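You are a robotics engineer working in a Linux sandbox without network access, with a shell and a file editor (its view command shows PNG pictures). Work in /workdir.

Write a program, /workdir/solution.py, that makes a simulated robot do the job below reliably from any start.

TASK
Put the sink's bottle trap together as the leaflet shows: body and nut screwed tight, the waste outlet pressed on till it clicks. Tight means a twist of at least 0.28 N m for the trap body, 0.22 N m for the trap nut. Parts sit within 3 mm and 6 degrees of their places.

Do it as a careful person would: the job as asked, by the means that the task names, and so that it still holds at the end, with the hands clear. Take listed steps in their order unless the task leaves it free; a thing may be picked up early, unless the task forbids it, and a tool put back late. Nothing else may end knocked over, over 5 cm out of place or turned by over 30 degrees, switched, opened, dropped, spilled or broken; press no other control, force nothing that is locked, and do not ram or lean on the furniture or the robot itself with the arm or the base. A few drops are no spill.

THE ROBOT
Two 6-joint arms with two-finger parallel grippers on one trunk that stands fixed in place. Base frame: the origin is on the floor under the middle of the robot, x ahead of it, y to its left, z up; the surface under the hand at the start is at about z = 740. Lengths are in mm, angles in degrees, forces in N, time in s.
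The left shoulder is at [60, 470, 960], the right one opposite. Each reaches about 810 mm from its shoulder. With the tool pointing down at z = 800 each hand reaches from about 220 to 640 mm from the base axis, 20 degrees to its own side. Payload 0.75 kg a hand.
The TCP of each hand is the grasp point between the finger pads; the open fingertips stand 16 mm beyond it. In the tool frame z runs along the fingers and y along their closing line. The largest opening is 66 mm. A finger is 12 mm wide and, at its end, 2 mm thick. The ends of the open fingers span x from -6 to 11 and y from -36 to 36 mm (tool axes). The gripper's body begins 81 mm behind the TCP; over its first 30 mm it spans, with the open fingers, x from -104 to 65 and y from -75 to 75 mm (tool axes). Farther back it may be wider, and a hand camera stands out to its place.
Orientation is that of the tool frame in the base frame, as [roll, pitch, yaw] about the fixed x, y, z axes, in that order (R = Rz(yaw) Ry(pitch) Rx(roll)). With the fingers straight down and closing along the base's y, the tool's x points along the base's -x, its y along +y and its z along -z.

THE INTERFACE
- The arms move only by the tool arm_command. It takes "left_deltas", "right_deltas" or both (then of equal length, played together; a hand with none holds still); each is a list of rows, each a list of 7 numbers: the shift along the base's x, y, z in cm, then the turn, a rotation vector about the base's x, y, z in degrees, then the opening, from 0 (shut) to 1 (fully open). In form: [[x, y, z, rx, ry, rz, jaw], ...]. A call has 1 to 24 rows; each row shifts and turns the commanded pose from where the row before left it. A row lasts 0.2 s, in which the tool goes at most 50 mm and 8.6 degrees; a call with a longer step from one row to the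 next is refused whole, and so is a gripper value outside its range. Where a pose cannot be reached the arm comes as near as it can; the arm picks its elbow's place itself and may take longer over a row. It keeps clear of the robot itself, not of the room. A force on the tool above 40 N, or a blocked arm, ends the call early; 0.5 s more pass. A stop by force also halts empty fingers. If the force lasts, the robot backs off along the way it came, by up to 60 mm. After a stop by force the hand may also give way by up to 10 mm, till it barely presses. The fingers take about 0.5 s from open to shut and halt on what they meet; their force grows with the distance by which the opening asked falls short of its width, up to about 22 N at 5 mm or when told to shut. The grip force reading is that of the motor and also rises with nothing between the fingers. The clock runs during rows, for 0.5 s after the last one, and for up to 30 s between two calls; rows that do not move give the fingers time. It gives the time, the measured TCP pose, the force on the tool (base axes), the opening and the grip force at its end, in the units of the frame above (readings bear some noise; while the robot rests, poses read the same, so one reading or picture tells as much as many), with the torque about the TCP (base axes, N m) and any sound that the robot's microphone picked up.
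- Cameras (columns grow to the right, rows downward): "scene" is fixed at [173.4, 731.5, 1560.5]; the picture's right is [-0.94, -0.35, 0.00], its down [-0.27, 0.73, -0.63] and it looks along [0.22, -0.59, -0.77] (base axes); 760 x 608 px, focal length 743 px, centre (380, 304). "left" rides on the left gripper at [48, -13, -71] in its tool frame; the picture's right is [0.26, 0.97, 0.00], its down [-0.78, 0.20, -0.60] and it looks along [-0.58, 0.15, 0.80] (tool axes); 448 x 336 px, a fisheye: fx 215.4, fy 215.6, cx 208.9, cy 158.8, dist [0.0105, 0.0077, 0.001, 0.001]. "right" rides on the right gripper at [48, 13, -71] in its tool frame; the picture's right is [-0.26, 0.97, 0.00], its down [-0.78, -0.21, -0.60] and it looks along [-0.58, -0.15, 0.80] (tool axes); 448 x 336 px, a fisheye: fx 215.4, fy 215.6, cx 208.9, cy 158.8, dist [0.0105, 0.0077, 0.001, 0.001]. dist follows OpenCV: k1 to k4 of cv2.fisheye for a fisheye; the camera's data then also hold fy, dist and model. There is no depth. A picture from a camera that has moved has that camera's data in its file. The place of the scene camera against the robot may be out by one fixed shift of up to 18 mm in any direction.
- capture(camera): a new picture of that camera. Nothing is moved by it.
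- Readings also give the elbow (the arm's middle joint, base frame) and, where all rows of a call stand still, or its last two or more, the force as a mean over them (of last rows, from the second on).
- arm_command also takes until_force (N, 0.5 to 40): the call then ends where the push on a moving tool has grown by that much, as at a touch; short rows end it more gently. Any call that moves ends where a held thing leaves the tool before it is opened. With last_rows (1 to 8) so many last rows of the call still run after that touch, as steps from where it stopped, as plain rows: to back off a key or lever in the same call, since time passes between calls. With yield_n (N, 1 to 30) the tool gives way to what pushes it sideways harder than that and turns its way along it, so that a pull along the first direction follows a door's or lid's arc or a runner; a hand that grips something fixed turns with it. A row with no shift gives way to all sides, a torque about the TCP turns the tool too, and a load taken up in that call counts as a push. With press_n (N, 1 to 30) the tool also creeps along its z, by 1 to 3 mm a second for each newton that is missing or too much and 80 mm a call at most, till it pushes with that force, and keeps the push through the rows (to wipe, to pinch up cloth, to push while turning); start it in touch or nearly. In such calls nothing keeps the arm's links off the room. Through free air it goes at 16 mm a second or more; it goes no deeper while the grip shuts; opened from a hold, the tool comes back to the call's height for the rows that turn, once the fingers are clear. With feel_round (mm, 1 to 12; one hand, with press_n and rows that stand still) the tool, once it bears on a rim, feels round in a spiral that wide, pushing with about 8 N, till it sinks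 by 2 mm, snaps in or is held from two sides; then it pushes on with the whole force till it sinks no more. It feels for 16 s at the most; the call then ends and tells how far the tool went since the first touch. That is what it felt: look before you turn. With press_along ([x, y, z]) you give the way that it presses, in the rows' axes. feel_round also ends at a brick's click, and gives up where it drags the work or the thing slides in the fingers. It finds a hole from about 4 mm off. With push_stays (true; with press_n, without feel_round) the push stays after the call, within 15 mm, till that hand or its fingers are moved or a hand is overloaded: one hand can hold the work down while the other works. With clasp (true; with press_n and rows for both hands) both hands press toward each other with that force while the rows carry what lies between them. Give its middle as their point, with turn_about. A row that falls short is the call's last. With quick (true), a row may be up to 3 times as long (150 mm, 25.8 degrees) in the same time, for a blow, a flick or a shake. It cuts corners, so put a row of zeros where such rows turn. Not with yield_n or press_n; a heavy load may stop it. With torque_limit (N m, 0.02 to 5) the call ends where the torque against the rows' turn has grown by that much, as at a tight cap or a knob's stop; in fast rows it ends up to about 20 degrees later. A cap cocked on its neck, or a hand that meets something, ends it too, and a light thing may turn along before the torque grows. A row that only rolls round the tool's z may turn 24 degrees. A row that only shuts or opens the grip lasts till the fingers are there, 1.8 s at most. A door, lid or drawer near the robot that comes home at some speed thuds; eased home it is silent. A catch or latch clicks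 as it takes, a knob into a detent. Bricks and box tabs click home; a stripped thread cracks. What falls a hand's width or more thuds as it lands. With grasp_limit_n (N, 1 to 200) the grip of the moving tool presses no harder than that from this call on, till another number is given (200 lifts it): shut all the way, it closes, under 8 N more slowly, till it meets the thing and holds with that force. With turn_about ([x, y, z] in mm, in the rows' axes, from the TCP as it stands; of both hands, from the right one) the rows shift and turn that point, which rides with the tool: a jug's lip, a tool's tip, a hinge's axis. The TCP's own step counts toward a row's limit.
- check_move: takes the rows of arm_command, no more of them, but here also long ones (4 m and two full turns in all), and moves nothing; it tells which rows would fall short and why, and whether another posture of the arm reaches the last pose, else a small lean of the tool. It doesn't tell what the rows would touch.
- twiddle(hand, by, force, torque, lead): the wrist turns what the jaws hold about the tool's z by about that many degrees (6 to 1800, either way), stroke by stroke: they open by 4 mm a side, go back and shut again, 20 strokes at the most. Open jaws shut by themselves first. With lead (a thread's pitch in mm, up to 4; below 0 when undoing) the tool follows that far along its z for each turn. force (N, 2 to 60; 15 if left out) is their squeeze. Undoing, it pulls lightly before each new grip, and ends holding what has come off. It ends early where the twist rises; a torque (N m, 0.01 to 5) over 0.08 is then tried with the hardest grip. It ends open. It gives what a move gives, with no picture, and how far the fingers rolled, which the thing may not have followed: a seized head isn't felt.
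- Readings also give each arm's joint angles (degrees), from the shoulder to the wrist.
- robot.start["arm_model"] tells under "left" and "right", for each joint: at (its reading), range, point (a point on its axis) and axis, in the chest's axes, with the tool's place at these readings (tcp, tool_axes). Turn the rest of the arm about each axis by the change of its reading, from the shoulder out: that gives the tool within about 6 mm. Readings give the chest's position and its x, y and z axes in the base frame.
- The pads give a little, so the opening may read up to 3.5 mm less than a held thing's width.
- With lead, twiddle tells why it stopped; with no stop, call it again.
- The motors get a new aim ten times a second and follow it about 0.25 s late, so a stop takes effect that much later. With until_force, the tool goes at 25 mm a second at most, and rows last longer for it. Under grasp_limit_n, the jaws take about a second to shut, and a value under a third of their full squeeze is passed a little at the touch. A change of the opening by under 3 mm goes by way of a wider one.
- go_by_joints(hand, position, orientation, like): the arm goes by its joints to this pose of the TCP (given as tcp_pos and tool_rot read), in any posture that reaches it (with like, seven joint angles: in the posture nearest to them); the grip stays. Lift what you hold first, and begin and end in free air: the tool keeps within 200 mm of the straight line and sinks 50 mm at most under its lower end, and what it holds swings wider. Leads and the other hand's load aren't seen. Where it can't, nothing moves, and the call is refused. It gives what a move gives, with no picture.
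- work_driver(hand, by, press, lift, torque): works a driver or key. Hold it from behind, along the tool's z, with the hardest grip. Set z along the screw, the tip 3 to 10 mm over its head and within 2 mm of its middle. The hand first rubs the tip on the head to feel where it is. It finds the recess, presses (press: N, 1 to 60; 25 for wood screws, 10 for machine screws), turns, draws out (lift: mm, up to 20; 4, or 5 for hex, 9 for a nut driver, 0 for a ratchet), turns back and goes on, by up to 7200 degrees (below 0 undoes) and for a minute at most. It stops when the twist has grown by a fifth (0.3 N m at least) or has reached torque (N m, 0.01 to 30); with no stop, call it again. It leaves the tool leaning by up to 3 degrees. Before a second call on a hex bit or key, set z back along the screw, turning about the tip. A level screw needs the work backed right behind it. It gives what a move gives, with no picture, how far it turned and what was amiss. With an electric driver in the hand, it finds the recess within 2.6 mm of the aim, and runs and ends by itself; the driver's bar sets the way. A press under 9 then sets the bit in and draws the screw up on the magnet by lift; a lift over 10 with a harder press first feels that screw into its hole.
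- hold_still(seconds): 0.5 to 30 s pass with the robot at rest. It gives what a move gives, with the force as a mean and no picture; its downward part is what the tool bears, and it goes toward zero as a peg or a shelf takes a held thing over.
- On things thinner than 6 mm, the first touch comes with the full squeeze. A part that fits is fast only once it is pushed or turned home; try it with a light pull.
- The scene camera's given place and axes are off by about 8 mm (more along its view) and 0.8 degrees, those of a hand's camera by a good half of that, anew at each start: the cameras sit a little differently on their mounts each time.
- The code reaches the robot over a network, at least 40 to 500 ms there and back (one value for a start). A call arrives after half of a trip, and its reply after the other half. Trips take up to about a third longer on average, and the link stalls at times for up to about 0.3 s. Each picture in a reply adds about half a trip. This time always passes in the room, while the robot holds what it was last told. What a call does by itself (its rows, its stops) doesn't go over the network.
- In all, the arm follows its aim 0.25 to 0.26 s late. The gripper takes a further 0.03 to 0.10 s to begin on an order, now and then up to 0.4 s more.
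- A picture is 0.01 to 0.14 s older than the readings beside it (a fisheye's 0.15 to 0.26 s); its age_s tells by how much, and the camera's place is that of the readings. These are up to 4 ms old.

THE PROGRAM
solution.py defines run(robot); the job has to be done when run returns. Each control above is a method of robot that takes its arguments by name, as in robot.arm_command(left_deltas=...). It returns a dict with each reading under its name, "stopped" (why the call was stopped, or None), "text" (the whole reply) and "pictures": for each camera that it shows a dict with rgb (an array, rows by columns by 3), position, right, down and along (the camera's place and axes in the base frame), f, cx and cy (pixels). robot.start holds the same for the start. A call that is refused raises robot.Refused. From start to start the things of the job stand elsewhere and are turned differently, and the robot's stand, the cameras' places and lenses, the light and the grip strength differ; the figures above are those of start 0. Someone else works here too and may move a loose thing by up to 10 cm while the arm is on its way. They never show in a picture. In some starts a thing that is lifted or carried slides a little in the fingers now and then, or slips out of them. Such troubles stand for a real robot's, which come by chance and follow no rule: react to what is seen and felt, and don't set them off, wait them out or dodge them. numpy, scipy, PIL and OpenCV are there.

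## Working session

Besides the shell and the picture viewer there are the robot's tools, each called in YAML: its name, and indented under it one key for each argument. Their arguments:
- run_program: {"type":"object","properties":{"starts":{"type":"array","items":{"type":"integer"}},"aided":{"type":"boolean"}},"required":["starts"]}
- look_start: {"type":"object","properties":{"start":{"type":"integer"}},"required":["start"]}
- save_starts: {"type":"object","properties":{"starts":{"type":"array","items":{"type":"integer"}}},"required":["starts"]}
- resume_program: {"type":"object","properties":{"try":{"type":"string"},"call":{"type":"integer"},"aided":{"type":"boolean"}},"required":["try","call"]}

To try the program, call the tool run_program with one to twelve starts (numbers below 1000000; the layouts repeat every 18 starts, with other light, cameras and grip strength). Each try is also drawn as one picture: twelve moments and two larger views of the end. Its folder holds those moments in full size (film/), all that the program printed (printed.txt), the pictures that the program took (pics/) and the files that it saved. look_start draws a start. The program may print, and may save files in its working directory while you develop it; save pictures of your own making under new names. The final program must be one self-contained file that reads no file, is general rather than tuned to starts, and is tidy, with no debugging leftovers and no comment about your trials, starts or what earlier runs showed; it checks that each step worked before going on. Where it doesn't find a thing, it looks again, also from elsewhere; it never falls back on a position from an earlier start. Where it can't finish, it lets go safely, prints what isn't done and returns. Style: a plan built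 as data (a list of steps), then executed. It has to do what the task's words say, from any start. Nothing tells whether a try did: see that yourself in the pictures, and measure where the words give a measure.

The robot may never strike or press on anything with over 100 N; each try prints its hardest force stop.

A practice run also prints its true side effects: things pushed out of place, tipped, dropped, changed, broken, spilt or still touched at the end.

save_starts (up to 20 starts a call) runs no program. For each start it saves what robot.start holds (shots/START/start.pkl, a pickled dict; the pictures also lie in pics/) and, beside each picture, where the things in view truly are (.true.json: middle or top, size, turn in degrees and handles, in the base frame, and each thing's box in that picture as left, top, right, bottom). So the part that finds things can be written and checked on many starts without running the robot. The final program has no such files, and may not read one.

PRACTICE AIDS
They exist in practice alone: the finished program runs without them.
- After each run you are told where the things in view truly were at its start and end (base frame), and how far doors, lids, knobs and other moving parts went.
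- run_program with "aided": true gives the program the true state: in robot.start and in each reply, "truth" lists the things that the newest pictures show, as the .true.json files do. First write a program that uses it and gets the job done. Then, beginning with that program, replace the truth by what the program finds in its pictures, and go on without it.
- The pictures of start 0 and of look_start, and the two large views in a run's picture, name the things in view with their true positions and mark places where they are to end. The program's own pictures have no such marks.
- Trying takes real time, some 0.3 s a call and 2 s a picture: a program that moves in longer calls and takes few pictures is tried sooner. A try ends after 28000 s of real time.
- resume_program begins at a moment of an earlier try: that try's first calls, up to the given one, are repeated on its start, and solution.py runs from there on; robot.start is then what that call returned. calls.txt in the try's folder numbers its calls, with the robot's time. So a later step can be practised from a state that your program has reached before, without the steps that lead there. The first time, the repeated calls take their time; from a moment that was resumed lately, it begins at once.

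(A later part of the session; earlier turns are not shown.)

```bash
cd /workdir && ls -la . src dev runs && wc -l src/* dev/*.py
```

```text
.:
total 48
drwxr-xr-x 10 agent agent 4096 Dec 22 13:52 .
drwxr-xr-x 22 root  root  4096 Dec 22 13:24 ..
drwxr-xr-x  3 agent agent 4096 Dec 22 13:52 build
drwxr-xr-x  3 agent agent 4096 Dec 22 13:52 dev
drwxr-xr-x  2 agent agent 4096 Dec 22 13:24 pics
drwxr-xr-x 15 agent agent 4096 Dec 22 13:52 runs
drwxr-xr-x 20 agent agent 4096 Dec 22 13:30 shots
-rw-r--r--  1 agent agent 1521 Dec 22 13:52 solution.py
drwxr-xr-x  2 agent agent 4096 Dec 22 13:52 src
drwxr-xr-x  3 agent agent 4096 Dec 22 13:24 start0
drwxr-xr-x  2 agent agent 4096 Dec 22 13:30 view

dev:
total 57212
drwxr-xr-x  3 agent agent     4096 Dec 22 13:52 .
drwxr-xr-x 10 agent agent     4096 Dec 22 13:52 ..
drwxr-xr-x  2 agent agent     4096 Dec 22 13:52 __pycache__
-rw-r--r--  1 agent agent     3106 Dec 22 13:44 ba.py
-rw-r--r--  1 agent agent      182 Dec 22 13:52 build.py
-rw-r--r--  1 agent agent     9256 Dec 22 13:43 core.py
-rw-r--r--  1 agent agent     3922 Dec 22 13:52 exp.py
-rw-r--r--  1 agent agent     5712 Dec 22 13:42 fing0.py
-rw-r--r--  1 agent agent 10964750 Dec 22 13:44 fit_004_start0.pkl
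-rw-r--r--  1 agent agent 10964085 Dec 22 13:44 fit_004_start14.pkl
-rw-r--r--  1 agent agent 10967503 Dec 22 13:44 fit_004_start4.pkl
-rw-r--r--  1 agent agent 10967233 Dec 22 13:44 fit_004_start9.pkl
-rw-r--r--  1 agent agent  7310934 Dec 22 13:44 fit_005_start2.pkl
-rw-r--r--  1 agent agent  7312453 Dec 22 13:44 fit_005_start7.pkl
-rw-r--r--  1 agent agent     2141 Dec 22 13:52 hooks.py
-rw-r--r--  1 agent agent      924 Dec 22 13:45 kin.py
-rw-r--r--  1 agent agent      385 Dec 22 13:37 ld.py
-rw-r--r--  1 agent agent     2514 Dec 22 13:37 lib0.py
-rw-r--r--  1 agent agent     1102 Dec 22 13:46 plot.py
-rw-r--r--  1 agent agent     1166 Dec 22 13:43 shapes.py
-rw-r--r--  1 agent agent     3105 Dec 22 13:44 t1.py
-rw-r--r--  1 agent agent     1744 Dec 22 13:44 t2.py
-rw-r--r--  1 agent agent      706 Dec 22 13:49 t3.py
-rw-r--r--  1 agent agent      765 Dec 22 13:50 t4.py
-rw-r--r--  1 agent agent      971 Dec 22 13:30 tile.py

runs:
total 60
drwxr-xr-x 15 agent agent 4096 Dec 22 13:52 .
drwxr-xr-x 10 agent agent 4096 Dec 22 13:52 ..
drwxr-xr-x  3 agent agent 4096 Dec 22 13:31 002_start10
drwxr-xr-x  4 agent agent 4096 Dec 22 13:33 003_start0
drwxr-xr-x  4 agent agent 4096 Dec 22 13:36 004_start0
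drwxr-xr-x  4 agent agent 4096 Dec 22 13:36 004_start14
drwxr-xr-x  4 agent agent 4096 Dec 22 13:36 004_start4
drwxr-xr-x  4 agent agent 4096 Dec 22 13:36 004_start9
drwxr-xr-x  4 agent agent 4096 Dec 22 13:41 005_start2
drwxr-xr-x  4 agent agent 4096 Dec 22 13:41 005_start7
drwxr-xr-x  4 agent agent 4096 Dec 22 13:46 006_start2
drwxr-xr-x  4 agent agent 4096 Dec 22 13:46 006_start5
drwxr-xr-x  4 agent agent 4096 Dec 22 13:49 007_start5
drwxr-xr-x  4 agent agent 4096 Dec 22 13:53 008_start14
drwxr-xr-x  4 agent agent 4096 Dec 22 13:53 008_start2

src:
total 44
drwxr-xr-x  2 agent agent  4096 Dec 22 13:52 .
drwxr-xr-x 10 agent agent  4096 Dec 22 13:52 ..
-rw-r--r--  1 agent agent   376 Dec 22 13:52 00_head.py
-rw-r--r--  1 agent agent  2135 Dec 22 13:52 10_geometry.py
-rw-r--r--  1 agent agent  7923 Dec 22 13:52 20_arm.py
-rw-r--r--  1 agent agent  4045 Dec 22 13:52 30_shapes.py
-rw-r--r--  1 agent agent  1978 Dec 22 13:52 31_profiles.py
-rw-r--r--  1 agent agent 11388 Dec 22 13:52 40_vision.py
   14 src/00_head.py
   74 src/10_geometry.py
  161 src/20_arm.py
   81 src/30_shapes.py
   23 src/31_profiles.py
  225 src/40_vision.py
   46 dev/ba.py
    3 dev/build.py
  139 dev/core.py
   54 dev/exp.py
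   96 dev/fing0.py
   34 dev/hooks.py
   14 dev/kin.py
   11 dev/ld.py
   41 dev/lib0.py
   15 dev/plot.py
   12 dev/shapes.py
   44 dev/t1.py
   27 dev/t2.py
   11 dev/t3.py
   12 dev/t4.py
   17 dev/tile.py
 1154 total
```

```bash
cd /workdir && cat src/00_head.py src/10_geometry.py src/20_arm.py
```

```text
"""Assembles the sink's bottle trap with two arms, guided by the hand cameras.

Lengths are in mm and angles in degrees; poses are 4 x 4 matrices in the base frame.
"""
from collections import namedtuple
from dataclasses import dataclass

import cv2
import numpy as np
from scipy.spatial.transform import Rotation


class Failed(Exception):
    """A step did not work out."""
# ---------------------------------------------------------------- geometry

UP = np.array([0.0, 0.0, 1.0])
norm = np.linalg.norm
inv = np.linalg.inv


def unit(v):
    return v / np.maximum(norm(v, axis=-1, keepdims=True), 1e-9)


def turn(x=0.0, y=0.0, z=0.0):
    """The pose that turns by a rotation vector."""
    pose = np.eye(4)
    pose[:3, :3] = cv2.Rodrigues(np.radians([float(x), y, z]))[0]
    return pose


def shift(x=0.0, y=0.0, z=0.0):
    pose = np.eye(4)
    pose[:3, 3] = x, y, z
    return pose


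def turn_of(pose):
    return Rotation.from_matrix(pose[:3, :3]).as_rotvec(degrees=True)


def apply(pose, points):
    return np.asarray(points, float) @ pose[:3, :3].T + pose[:3, 3]


def on_axis(pose, height):
    return pose[:3, 3] + height * pose[:3, 2]


def nudged(pose, change, pivot):
    """The pose turned by change[:3] about a point, then shifted by change[3:]."""
    move = turn(*change[:3])
    move[:3, 3] = pivot - move[:3, :3] @ pivot + change[3:]
    return move @ pose


def swing(a, b):
    """The smallest rotation vector that takes direction a to direction b."""
    axis = np.cross(a, b)
    return unit(axis) * np.degrees(np.arctan2(norm(axis), a @ b))


def bearing(v):
    return np.degrees(np.arctan2(v[1], v[0]))


def wrap(angle):
    return (angle + 180.0) % 360.0 - 180.0


def tool_pose(point, heading, tilt=0.0):
    """Fingers down, their closing line level and across the heading, tips tilted toward it."""
    return shift(*point) @ turn(z=heading) @ turn(y=180.0 - tilt)


def solve(residuals, x, spread, scale, rounds=2):
    """Robust least squares for x, which is expected within spread of zero.

    residuals(x) gives errors and their weights. Returns x and its information matrix.
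    """
    for _ in range(rounds):
        r, weight = residuals(x)
        slopes = np.stack([(residuals(x + 0.01 * e)[0] - r) / 0.01 for e in np.eye(len(x))], 1)
        weight = weight / (1 + (r / scale) ** 2)
        info = slopes.T @ (slopes * weight[:, None]) + np.diag(spread ** -2.0)
        x = x - np.linalg.solve(info, slopes.T @ (r * weight) + x / spread ** 2)
    return x, info
# ---------------------------------------------------------------- the arms

UPPER_ARM = np.array([59.55, 0.0, 300.0])
FOREARM, HAND = 300.0, 199.75
JOINT_LOW = np.array([-170, -95, 24, -80, -100, -170])
JOINT_HIGH = np.array([170, 66, 170, 80, 122, 170])
JOINT_PLAY = np.array([0.22, 0.78, 0.42, 0.14, 0.2, 0.32])
JOINT_SAG = np.array([0.0, -0.7, -0.35, 0.0, -0.1, 0.0])
MAX_OPENING = 66.0
TIPS = np.array([2.5, 0.0, 16.0])


class Arm:
    """One arm, steered in joint space so that the play of each joint can be taken up."""

    def __init__(self, rig, side):
        self.rig, self.side = rig, side
        start = rig.robot.start
        model = start["arm_model"][side]
        self.shoulder = np.add(model["point"][1], start["chest position"])
        self.sense = np.sign(model["axis"][0][2])
        self.offset = np.zeros(6)
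        self.sag = JOINT_SAG.copy()
        self.opening = MAX_OPENING
        self.mount = None
        self.read(start)
        self.aim = self.joints + self.sag

    def read(self, reply):
        side = self.side
        self.reading = shift(*reply[side + "_tcp_pos"])
        self.reading[:3, :3] = Rotation.from_euler("xyz", reply[side + "_tool_rot"], degrees=True).as_matrix()
        angles = np.delete(reply[side + "_joint angles"], 2)
        self.joints = angles + 0.7 * np.clip(self.inverse(self.reading) - angles, -0.15, 0.15)
        self.width = reply[side + "_gripper_width"]
        self.force = np.array(reply.get(side + "_mean force", reply[side + "_force"]))
        self.moment = np.array(reply[side + "_moment"])

    def links(self, q):
        """The frames of the upper arm, the forearm and the tool."""
        s = self.sense
        upper = shift(*self.shoulder) @ turn(z=s * q[0]) @ turn(y=q[1])
        fore = upper @ shift(*UPPER_ARM) @ turn(y=q[2]) @ turn(z=s * q[3])
        return upper, fore, fore @ shift(z=FOREARM) @ turn(y=q[4]) @ turn(z=s * q[5]) @ shift(z=HAND)

    def forward(self, q):
        return self.links(q)[2]

    def inverse(self, pose):
        wrist = on_axis(pose, -HAND) - self.shoulder
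        d, a, b = norm(wrist), norm(UPPER_ARM), FOREARM
        lean = np.degrees(np.arccos(wrist[2] / d) - np.arccos(np.clip((d * d + a * a - b * b) / (2 * d * a), -1, 1)))
        bend = np.degrees(np.arccos(np.clip((d * d - a * a - b * b) / (2 * a * b), -1, 1)))
        crook = np.degrees(np.arctan2(UPPER_ARM[0], UPPER_ARM[2]))
        rest = (turn(z=bearing(wrist)) @ turn(y=lean + bend)).T @ pose
        roll = wrap(2 * bearing(rest[:, 2])) / 2
        rest = turn(z=-roll) @ rest
        pitch, spin = bearing((rest[2, 2], rest[0, 2])), bearing((rest[1, 1], rest[1, 0]))
        s = self.sense
        return np.array([s * bearing(wrist), lean - crook, bend + crook, s * roll, pitch, s * spin])

    def jacobian(self, q, point):
        """Turn (rows 0-2) and shift (rows 3-5) of a point on the tool for a degree of each joint."""
        upper, fore, tool = self.links(q)
        s, wrist = self.sense, on_axis(fore, FOREARM)
        axes = np.array([s * UP, upper[:3, 1], upper[:3, 1], s * fore[:3, 2], fore[:3, 1], s * tool[:3, 2]])
        through = np.array([self.shoulder, self.shoulder, fore[:3, 3], wrist, wrist, wrist])
        return np.vstack([axes.T, np.radians(np.cross(axes, point - through)).T])

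    @property
    def pose(self):
        """Where the tool is, with the calibrated joint offsets."""
        return self.forward(self.joints + self.offset)

    def joints_for(self, pose):
        return self.inverse(pose) - self.offset

    def slack(self, pose):
        """How many degrees the joints keep from their ends at this pose."""
        q = self.joints_for(pose)
        return min((q - JOINT_LOW).min(), (JOINT_HIGH - q).min())

    def heading_to(self, point):
        return bearing(point[:2] - self.shoulder[:2])

    def play(self, q):
        reach = norm(self.forward(q)[:2, 3] - self.shoulder[:2])
        return JOINT_PLAY * [1, np.clip(reach / 490, 0.5, 1.2), 1, 1, 1, 1]

    def send(self, aims):
        """Commands these joint aims, one row each."""
        poses = [self.forward(q) for q in (self.aim, *aims)]
        rows = [[*((b[:3, 3] - a[:3, 3]) / 10).tolist(), *turn_of(b @ inv(a)).tolist(),
                 float(self.opening / MAX_OPENING)] for a, b in zip(poses, poses[1:])]
        for first in range(0, len(rows), 24):
            reply = self.rig.call("arm_command", **{self.side + "_deltas": rows[first:first + 24]})
            if reply["stopped"] or "out of reach" in reply["text"]:
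                self.aim = self.joints + self.sag
                raise Failed(f"the {self.side} arm stopped short: {reply['stopped'] or 'out of reach'}")
        self.aim = np.array(aims[-1])

    def follow(self, path, step=35.0, learn=True):
        """Leads the joints along a path; each aim runs ahead of its joint by that joint's play."""
        start = before = self.joints
        lead, aims = self.aim - before, [self.aim]
        way = np.zeros(6)
        for q in path:
            moving = np.abs(q - before) > 0.12
            way = np.where(moving, np.sign(q - before), way)
            before = np.where(moving, q, before)
            lead = np.where(moving, self.sag + way * self.play(q), lead)
            a, b = self.forward(aims[-1]), self.forward(q + lead)
            count = int(max(norm(b[:3, 3] - a[:3, 3]) / step, norm(turn_of(b @ inv(a))) / 8.0)) + 1
            aims.extend(np.linspace(aims[-1], q + lead, count + 1)[1:])
        self.send(aims[1:] + aims[-1:])
        if learn:
            seen = self.aim - self.joints - way * self.play(self.joints)
            self.sag += 0.4 * (seen - self.sag) * (np.abs(self.joints - start) > 1.0)

    def line(self, goal, step=30.0, learn=True):
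        """Moves the tool straight to a pose, by about step mm a row."""
        now = self.pose
        change = np.r_[turn_of(goal @ inv(now)), goal[:3, 3] - now[:3, 3]]
        count = int(max(norm(change[3:]) / step, norm(change[:3]) / 6.5)) + 1
        self.follow([self.joints_for(nudged(now, change * (k + 1) / count, now[:3, 3])) for k in range(count)],
                    45.0, learn)

    def settle(self, goal, point=TIPS, within=(0.5, 1.0, 1.0), tries=10):
        """Creeps to a pose till a point of the tool is within (sideways, height, angle) of it."""
        side, height, angle = within
        weight = 1 / np.array([angle, angle, 3 * angle, side, side, height])
        for attempt in range(tries + 1):
            now = self.pose
            at = apply(now, point)
            miss = weight * np.r_[turn_of(goal @ inv(now)), apply(goal, point) - at]
            if max(norm(miss[:3]), norm(miss[3:5]), abs(miss[5])) <= 1:
                return True
            if attempt == tries:
                return False
            slopes = weight[:, None] * self.jacobian(self.joints + self.offset, at)
            change = self.fewest_joints(slopes, miss)
            way, play = np.sign(change), self.play(self.joints)
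            lead = np.maximum(way * (self.aim - self.joints - self.sag), play - 0.12)
            aim = np.where(way != 0, self.joints + self.sag + way * lead + 0.85 * change, self.aim)
            self.send([(self.aim + aim) / 2, aim])

    @staticmethod
    def fewest_joints(slopes, miss):
        """A joint change that removes the miss and leaves alone the joints that hardly help."""
        best = (np.inf, None)
        for choice in range(1, 64):
            used = (choice >> np.arange(6)) & 1
            part = slopes * used
            change = np.linalg.solve(part.T @ part + 0.1 * np.eye(6), part.T @ miss) * used
            cost = norm(part @ change - miss) ** 2 + 0.1 * norm(change) ** 2 + 0.12 * used.sum()
            best = min(best, (cost, change), key=lambda option: option[0])
        return best[1]

    def set_jaws(self, opening):
        self.opening = min(opening, MAX_OPENING)
        self.send([self.aim] * 2)
```

```bash
cd /workdir && cat src/30_shapes.py src/31_profiles.py src/40_vision.py
```

```text
# ---------------------------------------------------------------- shapes of the parts

AIR, WHITE, BLACK, RED, STEEL = range(5)


def colour_steps():
    """The step in (red, green, blue, least of them) that shows going from one stuff to another."""
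    grey, white = (1 / 3, 1 / 3, 1 / 3, 0), (0, 0, 0, 1)
    steps = np.zeros((5, 5, 4))
    for a, b, step in [(AIR, WHITE, white), (BLACK, WHITE, white), (RED, WHITE, white), (BLACK, AIR, grey),
                       (BLACK, STEEL, grey), (RED, AIR, (-0.25, 1, 0, 0)), (BLACK, RED, (1, 0, 0, 0))]:
        steps[a, b], steps[b, a] = step, np.negative(step)
    return steps


COLOUR_STEPS = colour_steps()


class Solid:
    """A solid of revolution.

    Each corner of its profile is (radius, height, stuff of the next side, how plainly the edge shows).
    """

    def __init__(self, profile, place=np.eye(4)):
        self.profile = np.array(profile, float)
        self.place = place
        self.corners = self.profile[:, :2]
        self.sides = np.roll(self.corners, -1, 0) - self.corners
        self.stuff = self.profile[:, 2].astype(int)
        self.radius, self.height = self.corners.max(0)
        self.middle = (self.height + self.corners[:, 1].min()) / 2
        self.bound = np.hypot(self.radius, self.height - self.middle)

    def hit(self, eye, rays):
        """Distance to the surface and the stuff there along each ray, in the solid's frame."""
        rise = np.where(np.abs(self.sides[:, 1]) < 1e-3, 1e-3, self.sides[:, 1])
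        flare = self.sides[:, 0] / rise
        r0, r1 = self.corners[:, 0] + flare * (eye[2] - self.corners[:, 1]), flare * rays[:, 2:]
        a = (rays[:, :2] ** 2).sum(1)[:, None] - r1 ** 2
        b = (rays[:, :2] @ eye[:2])[:, None] - r0 * r1
        c = eye[:2] @ eye[:2] - r0 ** 2
        with np.errstate(invalid="ignore", divide="ignore"):
            root = np.sqrt(b * b - a * c)
            depth = np.stack([(-b - root) / a, (-b + root) / a])
            share = (eye[2] + depth * rays[:, 2:] - self.corners[:, 1]) / rise
            depth = np.where((share >= 0) & (share <= 1) & (depth > 0), depth, np.inf).min(0)
        return depth.min(1), self.stuff[depth.argmin(1)]

    def lines(self, eye, gap):
        """Points, tangents and weights along the rims and the contours seen from the eye."""
        marks = []
        away = max(np.hypot(eye[0], eye[1]), 1e-6)
        for (r, z, _, weight), (dr, dz) in zip(self.profile, self.sides):
            if weight > 0:
                a = np.linspace(0, 2 * np.pi, int(np.clip(2 * np.pi * r / gap, 12, 120)), endpoint=False)
                c, s, one = np.cos(a), np.sin(a), np.ones_like(a)
                marks.append(np.stack([r * c, r * s, z * one, -s, c, 0 * one, weight * one], 1))
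            graze = (r + dr / dz * (eye[2] - z)) / away if dz > 2 else 1.0
            if abs(graze) < 1:
                count = int(max(1, dz / gap * away / np.hypot(away, eye[2] - z)))
                u, one = (np.arange(count) + 0.5) / count, np.ones(count)
                for a in np.arctan2(eye[1], eye[0]) + np.arccos(graze) * np.array([1, -1]):
                    c, s = np.cos(a) * one, np.sin(a) * one
                    marks.append(np.stack([(r + u * dr) * c, (r + u * dr) * s, z + u * dz,
                                           dr * c, dr * s, dz * one, one], 1))
        marks = np.vstack(marks)
        return marks[:, :3], unit(marks[:, 3:6]), marks[:, 6]


def first_hit(placed, rays):
    """Depth and stuff along camera rays among (solid, pose in the camera's frame) pairs."""
    depth, stuff = np.full(len(rays), np.inf), np.zeros(len(rays), int)
    for solid, pose in placed:
        centre = on_axis(pose, solid.middle)
        near = np.flatnonzero(centre @ centre - (rays @ centre) ** 2 < solid.bound ** 2 + 1)
        if len(near):
            d, s = solid.hit(-pose[:3, 3] @ pose[:3, :3], rays[near] @ pose[:3, :3])
            closer = d < depth[near]
            depth[near[closer]], stuff[near[closer]] = d[closer], s[closer]
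    return depth, stuff
FAINT = 0.01
SHAPES = {
    "cup": [Solid([(0, 0, WHITE, 0), (28.2, 0, WHITE, FAINT), (28.2, 50.6, WHITE, 0.5), (24.1, 50.6, WHITE, 0.5),
                   (24.1, 65.8, WHITE, 0.5), (22.4, 65.8, WHITE, 1), (22.4, 50.6, WHITE, 0), (21, 50.6, WHITE, 1),
                   (21, 4, WHITE, 0), (0, 4, WHITE, 0)])],
    "seal": [Solid([(25.5, 0.6, BLACK, FAINT), (29.2, 0.6, BLACK, FAINT), (29.2, 2.9, BLACK, FAINT),
                    (25.5, 2.9, BLACK, FAINT)])],
    "body": [Solid([(25.4, 0, WHITE, FAINT), (28.6, 0, WHITE, FAINT), (28.6, 21, WHITE, 0.5), (27, 21, WHITE, FAINT),
                    (27, 59.5, WHITE, 0.3), (19, 67.7, WHITE, 0.3), (19, 83.8, WHITE, 0.5), (16.4, 83.8, WHITE, 1),
                    (16.4, 20, WHITE, 0), (25.4, 20, WHITE, 0)]),
             Solid([(13.7, 20, WHITE, 0), (16.5, 20, WHITE, 0), (16.5, 58, WHITE, 1), (13.7, 58, WHITE, 1)],
                   shift(z=41) @ turn(y=90))],
    "pipe": [Solid([(13.6, 0, WHITE, 0), (15.9, 0, WHITE, FAINT), (15.9, 89.2, BLACK, 1), (15.9, 96.2, WHITE, 1),
                    (15.9, 99.5, WHITE, 0.5), (13.6, 99.5, WHITE, 1)])],
    "washer": [Solid([(16.3, 0.6, RED, FAINT), (19.7, 0.6, RED, FAINT), (19.7, 8, RED, 0.5), (16.3, 8, RED, 0.5)])],
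    "nut": [Solid([(21, 0, WHITE, FAINT), (24.3, 0, WHITE, FAINT), (24.3, 23.8, WHITE, 0.5), (16.6, 23.8, WHITE, 2),
                   (16.6, 21.5, WHITE, FAINT), (21, 21.5, WHITE, 0)])],
    "outlet": [Solid([(16.2, 0, STEEL, FAINT), (19.5, 0, STEEL, FAINT), (19.5, 22, STEEL, FAINT), (26, 22, STEEL, FAINT),
                      (26, 40, STEEL, FAINT), (29.5, 40, STEEL, FAINT), (29.5, 42, STEEL, 1), (23.5, 42, STEEL, 1),
                      (23.5, 26, STEEL, 0.3), (14, 26, STEEL, 0.5)])],
    "sieve": [Solid([(0, 3, STEEL, 0), (22, 3, STEEL, FAINT), (22, 15.5, STEEL, 1), (20, 15.5, STEEL, 1), (20, 5, STEEL, 0),
                     (2.5, 5, STEEL, 0), (2.5, 27, BLACK, 0), (6.5, 27, BLACK, 1), (6.5, 36.5, BLACK, 1), (0, 36.5, BLACK, 0)])],
}
# ---------------------------------------------------------------- pictures

# Straight edges of a finger: two ends (y from the pad), the way out of the finger, sample count.
FINGER_EDGES = [
    ((-1.24, 0.03, 15.19), (-23.43, 6.12, -46.85), (-1, 0, 0), 30),
    ((-1.10, -0.03, 15.50), (5.73, 0.04, 15.89), (0, -1, 0.3), 8),
    ((8.50, 1.95, 16.38), (14.31, 14.09, -12.23), (1, 0, 0), 24),
    ((5.87, 2.79, -16.94), (9.98, 6.45, -42.21), (-1, 0, 0), 12),
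    ((10.42, 6.47, -43.59), (19.18, 7.41, -52.94), (0, 0, -1), 8),
    ((-0.92, 7.21, -56.17), (15.72, 7.78, -56.00), (0, 0, 1), 8),
    ((-18.25, 7.62, -59.65), (-18.25, 7.62, -65.49), (-1, 0, 0), 4),
]
# Corners of the convex pieces of a finger.
FINGER_PIECES = [
    [(-1.2, 0, 15.6), (7.5, 0, 16), (8.5, 2, 16.4), (-1.2, 2, 15.6),
     (-26.5, 7, -56), (-20, 25, -56), (21, 26, -44), (19, 6.5, -44)],
    [(x, y, z) for x, z in ((19, -42), (26.5, -49), (27, -57), (19, -62)) for y in (7, 25)],
    [(x, y, z) for x in (-18.3, 21) for y in (7.6, 25) for z in (-50, -68)],
]
Edges = namedtuple("Edges", "points pixels normals steps weights")


def on_finger(points, width, sign):
    return (np.asarray(points, float) + (0, width / 2, 0)) * (1, sign, 1)


def sample(image, pixels, mode=cv2.INTER_LINEAR):
    pixels = pixels.astype(np.float32)
    return cv2.remap(image, pixels[..., 0], pixels[..., 1], mode, borderMode=cv2.BORDER_CONSTANT)


class View:
    """A hand camera's picture with the camera's pose."""

    def __init__(self, picture):
        self.focal = np.array([picture["f"], picture["fy"]])
        self.centre = np.array([picture["cx"], picture["cy"]])
        self.lens = np.r_[np.asarray(picture["dist"])[::-1], 1.0]
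        axes = np.array([picture["right"], picture["down"], picture["along"]]).T
        self.pose = shift(*picture["position"]) @ turn(*turn_of(axes))
        smooth = cv2.GaussianBlur(picture["rgb"].astype(np.float32), (0, 0), 0.6)
        self.image = np.dstack([smooth, smooth.min(2)])
        rows, columns = smooth.shape[:2]
        v, u = np.mgrid[:rows, :columns]
        inside = (u > 1) & (v > 1) & (u < columns - 2) & (v < rows - 2)
        self.clear = (inside & (np.hypot(u - self.centre[0], v - self.centre[1]) < 1.12 * self.focal[0])).astype(np.uint8)

    def project(self, points):
        """Pixels of points given in the camera's frame."""
        off = np.maximum(np.hypot(points[..., 0], points[..., 1]), 1e-9)
        angle = np.arctan2(off, points[..., 2])
        return self.centre + self.focal * points[..., :2] * (angle * np.polyval(self.lens, angle ** 2) / off)[..., None]

    def pixels(self, points):
        return self.project(apply(inv(self.pose), points))

    def shows(self, pixels):
        return sample(self.clear, pixels, cv2.INTER_NEAREST) > 0

    def hide(self, corners, margin=2):
        """Marks what a convex body covers as unusable."""
        share = np.linspace(0, 1, 7)[:, None, None, None]
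        points = apply(inv(self.pose), (corners[:, None] * share + corners[None] * (1 - share)).reshape(-1, 3))
        points = points[unit(points)[:, 2] > 0.2]
        if len(points) > 2:
            hull = cv2.convexHull(np.round(self.project(points)).astype(np.int32))
            cv2.fillConvexPoly(self.clear, hull, 0)
            cv2.polylines(self.clear, [hull], True, 0, 2 * margin)

    def normals(self, points, tangents, outward):
        """Pixels of edge points (camera's frame) and the picture's directions across the edge."""
        pixels = self.project(points)
        along = unit(self.project(points + 0.1 * tangents) - pixels)
        across = np.stack([-along[:, 1], along[:, 0]], 1)
        return pixels, across * np.sign((across * (self.project(points + 0.1 * outward) - pixels)).sum(1))[:, None]

    def edges(self, thing, others=(), gap=2.5):
        """The edges of a thing that this view should show, about gap pixels apart."""
        to_camera = inv(self.pose)
        own = thing.placed(to_camera)
        lines = []
        for solid, pose in own:
            spacing = gap * norm(on_axis(pose, solid.middle)) / self.focal[0]
            points, tangents, weights = solid.lines(inv(pose)[:3, 3], spacing)
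            lines.append(np.c_[apply(pose, points), tangents @ pose[:3, :3].T, weights])
        lines = np.vstack(lines)
        lines = lines[self.shows(self.project(lines[None, :, :3]))[0]]
        points, tangents, weights = lines[:, :3], lines[:, 3:6], lines[:, 6]
        side, distance = unit(np.cross(points, tangents)), norm(points, axis=1)
        beside = [points + side * s for s in (-0.03, 0.03, -0.005 * distance[:, None], 0.005 * distance[:, None])]
        scene = own + [pair for other in others if other is not thing for pair in other.placed(to_camera)]
        depth, stuff = (a.reshape(4, -1) for a in first_hit(scene, unit(np.vstack(beside))))
        weights = np.where(stuff[0] != stuff[1], 1.0, 0.5 * weights)
        keep = ((depth[:2].max(0) > distance - 0.7) & (stuff[:2] == stuff[2:]).all(0) & stuff[:2].any(0)
                & (weights > FAINT))
        pixels, normals = self.normals(points[keep], tangents[keep], side[keep])
        return Edges(apply(inv(thing.pose) @ self.pose, points[keep]), pixels, normals,
                     COLOUR_STEPS[stuff[0], stuff[1]][keep], weights[keep])

    def contrast(self, pixels, normals, steps, span, mode=cv2.INTER_LINEAR):
        """The colour step across edges: signed where its kind is known, else its size."""
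        step = sample(self.image, pixels + span * normals, mode) - sample(self.image, pixels - span * normals, mode)
        size = np.sqrt((step[..., :3] ** 2).mean(-1))
        return np.where(steps.any(-1), (step * steps).sum(-1), 0.8 * size) * self.shows(pixels)

    def match(self, edges, reach):
        """For each edge point, how far along its normal the picture's edge lies, and how sure that is."""
        offsets = np.arange(-2.2 * reach - 0.8, 2.2 * reach + 0.81, 0.4)
        normals = edges.normals[:, None]
        spots = edges.pixels[:, None] + normals * offsets[:, None]
        step = np.maximum(self.contrast(spots, normals, edges.steps[:, None], 0.8, cv2.INTER_CUBIC), 0)
        inner, usable = step[:, 1:-1], self.shows(spots)
        peak = (inner >= step[:, :-2]) & (inner > step[:, 2:]) & usable[:, :-2] & usable[:, 2:]
        sure = peak * inner / (inner + 12)
        best = (sure * np.exp(-0.5 * (offsets[1:-1] / reach) ** 2)).argmax(1)
        row = np.arange(len(best))
        a, b, c = step[row, best], step[row, best + 1], step[row, best + 2]
        between = np.clip(0.5 * (a - c) / np.minimum(a - 2 * b + c, -1e-6), -0.5, 0.5)
        return offsets[best + 1] + 0.4 * between, sure[row, best]


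def grid(*spans):
    """All points of a box; each span is (half size, spacing)."""
    axes = [np.arange(-(half // step), half // step + 1) * float(step) for half, step in spans]
    return np.stack(np.meshgrid(*axes, indexing="ij"), -1).reshape(-1, len(spans))


def find_mount(view, tool, width):
    """The camera's pose in the tool frame, from the outline of the open fingers; and how well it fits."""
    lines = np.vstack([np.c_[on_finger(np.linspace(a, b, count), width, sign),
                             np.tile(np.r_[np.subtract(b, a), out] * (1, sign, 1, 1, sign, 1), (count, 1))]
                       for sign in (1, -1) for a, b, out, count in FINGER_EDGES])
    points, tangents, outward = lines[:, :3], unit(lines[:, 3:6]), lines[:, 6:]
    given = inv(tool) @ view.pose

    def mount(x):
        return nudged(given, x, given[:3, 3])

    def edges(x):
        axes = mount(x)[:3, :3]
        pixels, normals = view.normals(apply(inv(mount(x)), points), tangents @ axes, outward @ axes)
        return Edges(points, pixels, normals, np.tile(COLOUR_STEPS[BLACK, AIR], (len(points), 1)), None)

    first = edges(np.zeros(6))
    shifts = grid((14, 1), (14, 1), (14, 2))
    spots = view.project(apply(inv(given), points[None, ::2] - shifts[:, None]))
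    score = np.clip(view.contrast(spots, first.normals[::2], first.steps[::2], 3.0), -15, 40).sum(1)
    x = np.r_[0, 0, 0, shifts[score.argmax()]]
    for reach in (3, 2, 1.5, 1):
        now = edges(x)
        offset, sure = view.match(now, reach)
        seen = now.pixels + now.normals * offset[:, None]
        x, _ = solve(lambda x: (((view.project(apply(inv(mount(x)), points)) - seen) * now.normals).sum(1),
                                4 * sure ** 2), x, np.repeat([0.4, 5.0], 3), 0.3 * reach)
    return mount(x), np.mean((np.abs(offset) < 0.8) & (sure > 0.3))


class Thing:
    """A part, or several that sit together, as one rigid shape with a pose."""

    def __init__(self, solids, pose):
        self.solids = solids
        self.pose = pose

    def placed(self, frame):
        return [(solid, frame @ self.pose @ place) for solid, place in self.solids]


def solids_of(name, place=np.eye(4)):
    return [(solid, place @ solid.place) for solid in SHAPES[name]]


def search(view, thing, shifts, others=(), span=1.5):
    """How well the thing's edges meet the picture's for each of these shifts (0 to 1)."""
    edges = view.edges(thing, others, 3.0)
    if len(edges.points) < 12:
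        return np.zeros(len(shifts))
    points, _, normals, steps, weights = (a[::len(a) // 120 + 1] for a in edges)
    spots = view.pixels(apply(thing.pose, points)[None] + shifts[:, None])
    step = view.contrast(spots, normals, steps, span)
    return np.maximum(step / (np.abs(step) + 20), -0.2) @ weights / weights.sum()


def agreement(view, thing, others=()):
    """The share of the thing's expected edges that the picture bears out, and their number."""
    edges = view.edges(thing, others)
    if len(edges.points) < 12:
        return 0.0, 0.0
    offset, sure = view.match(edges, 2.0)
    found = np.exp(-0.5 * offset ** 2) * np.clip(sure / 0.45, 0, 1) ** 2
    return np.average(found, weights=edges.weights), edges.weights.sum()


def fit(views, things, free, others=(), reaches=(3, 2, 1.4, 1)):
    """Adjusts poses till the things' edges lie on those in the pictures.

    free lists (thing or view, pivot, spread): the turn and shift that each may be off by.
    Returns the covariance of these changes.
    """
    first = [item.pose for item, _, _ in free]
    spread = np.concatenate([s for _, _, s in free]).astype(float)
    x, info = np.zeros(len(spread)), np.diag(spread ** -2.0)

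    def place(x):
        for (item, pivot, _), pose, change in zip(free, first, x.reshape(-1, 6)):
            item.pose = nudged(pose, change, pivot)

    def residuals(x):
        place(x)
        return np.concatenate([((view.project(apply(inv(view.pose) @ thing.pose, edges.points)) - seen)
                                * edges.normals).sum(1) for view, thing, edges, seen in matches]), weights

    for reach in reaches:
        matches, weights = [], np.zeros(0)
        for view in views:
            for thing in things:
                edges = view.edges(thing, [*things, *others])
                if len(edges.points):
                    offset, sure = view.match(edges, reach)
                    matches.append((view, thing, edges, edges.pixels + edges.normals * offset[:, None]))
                    weights = np.r_[weights, edges.weights * sure ** 2]
        if matches:
            x, info = solve(residuals, x, spread, 0.5 * reach)
            place(x)
    return inv(info)
```

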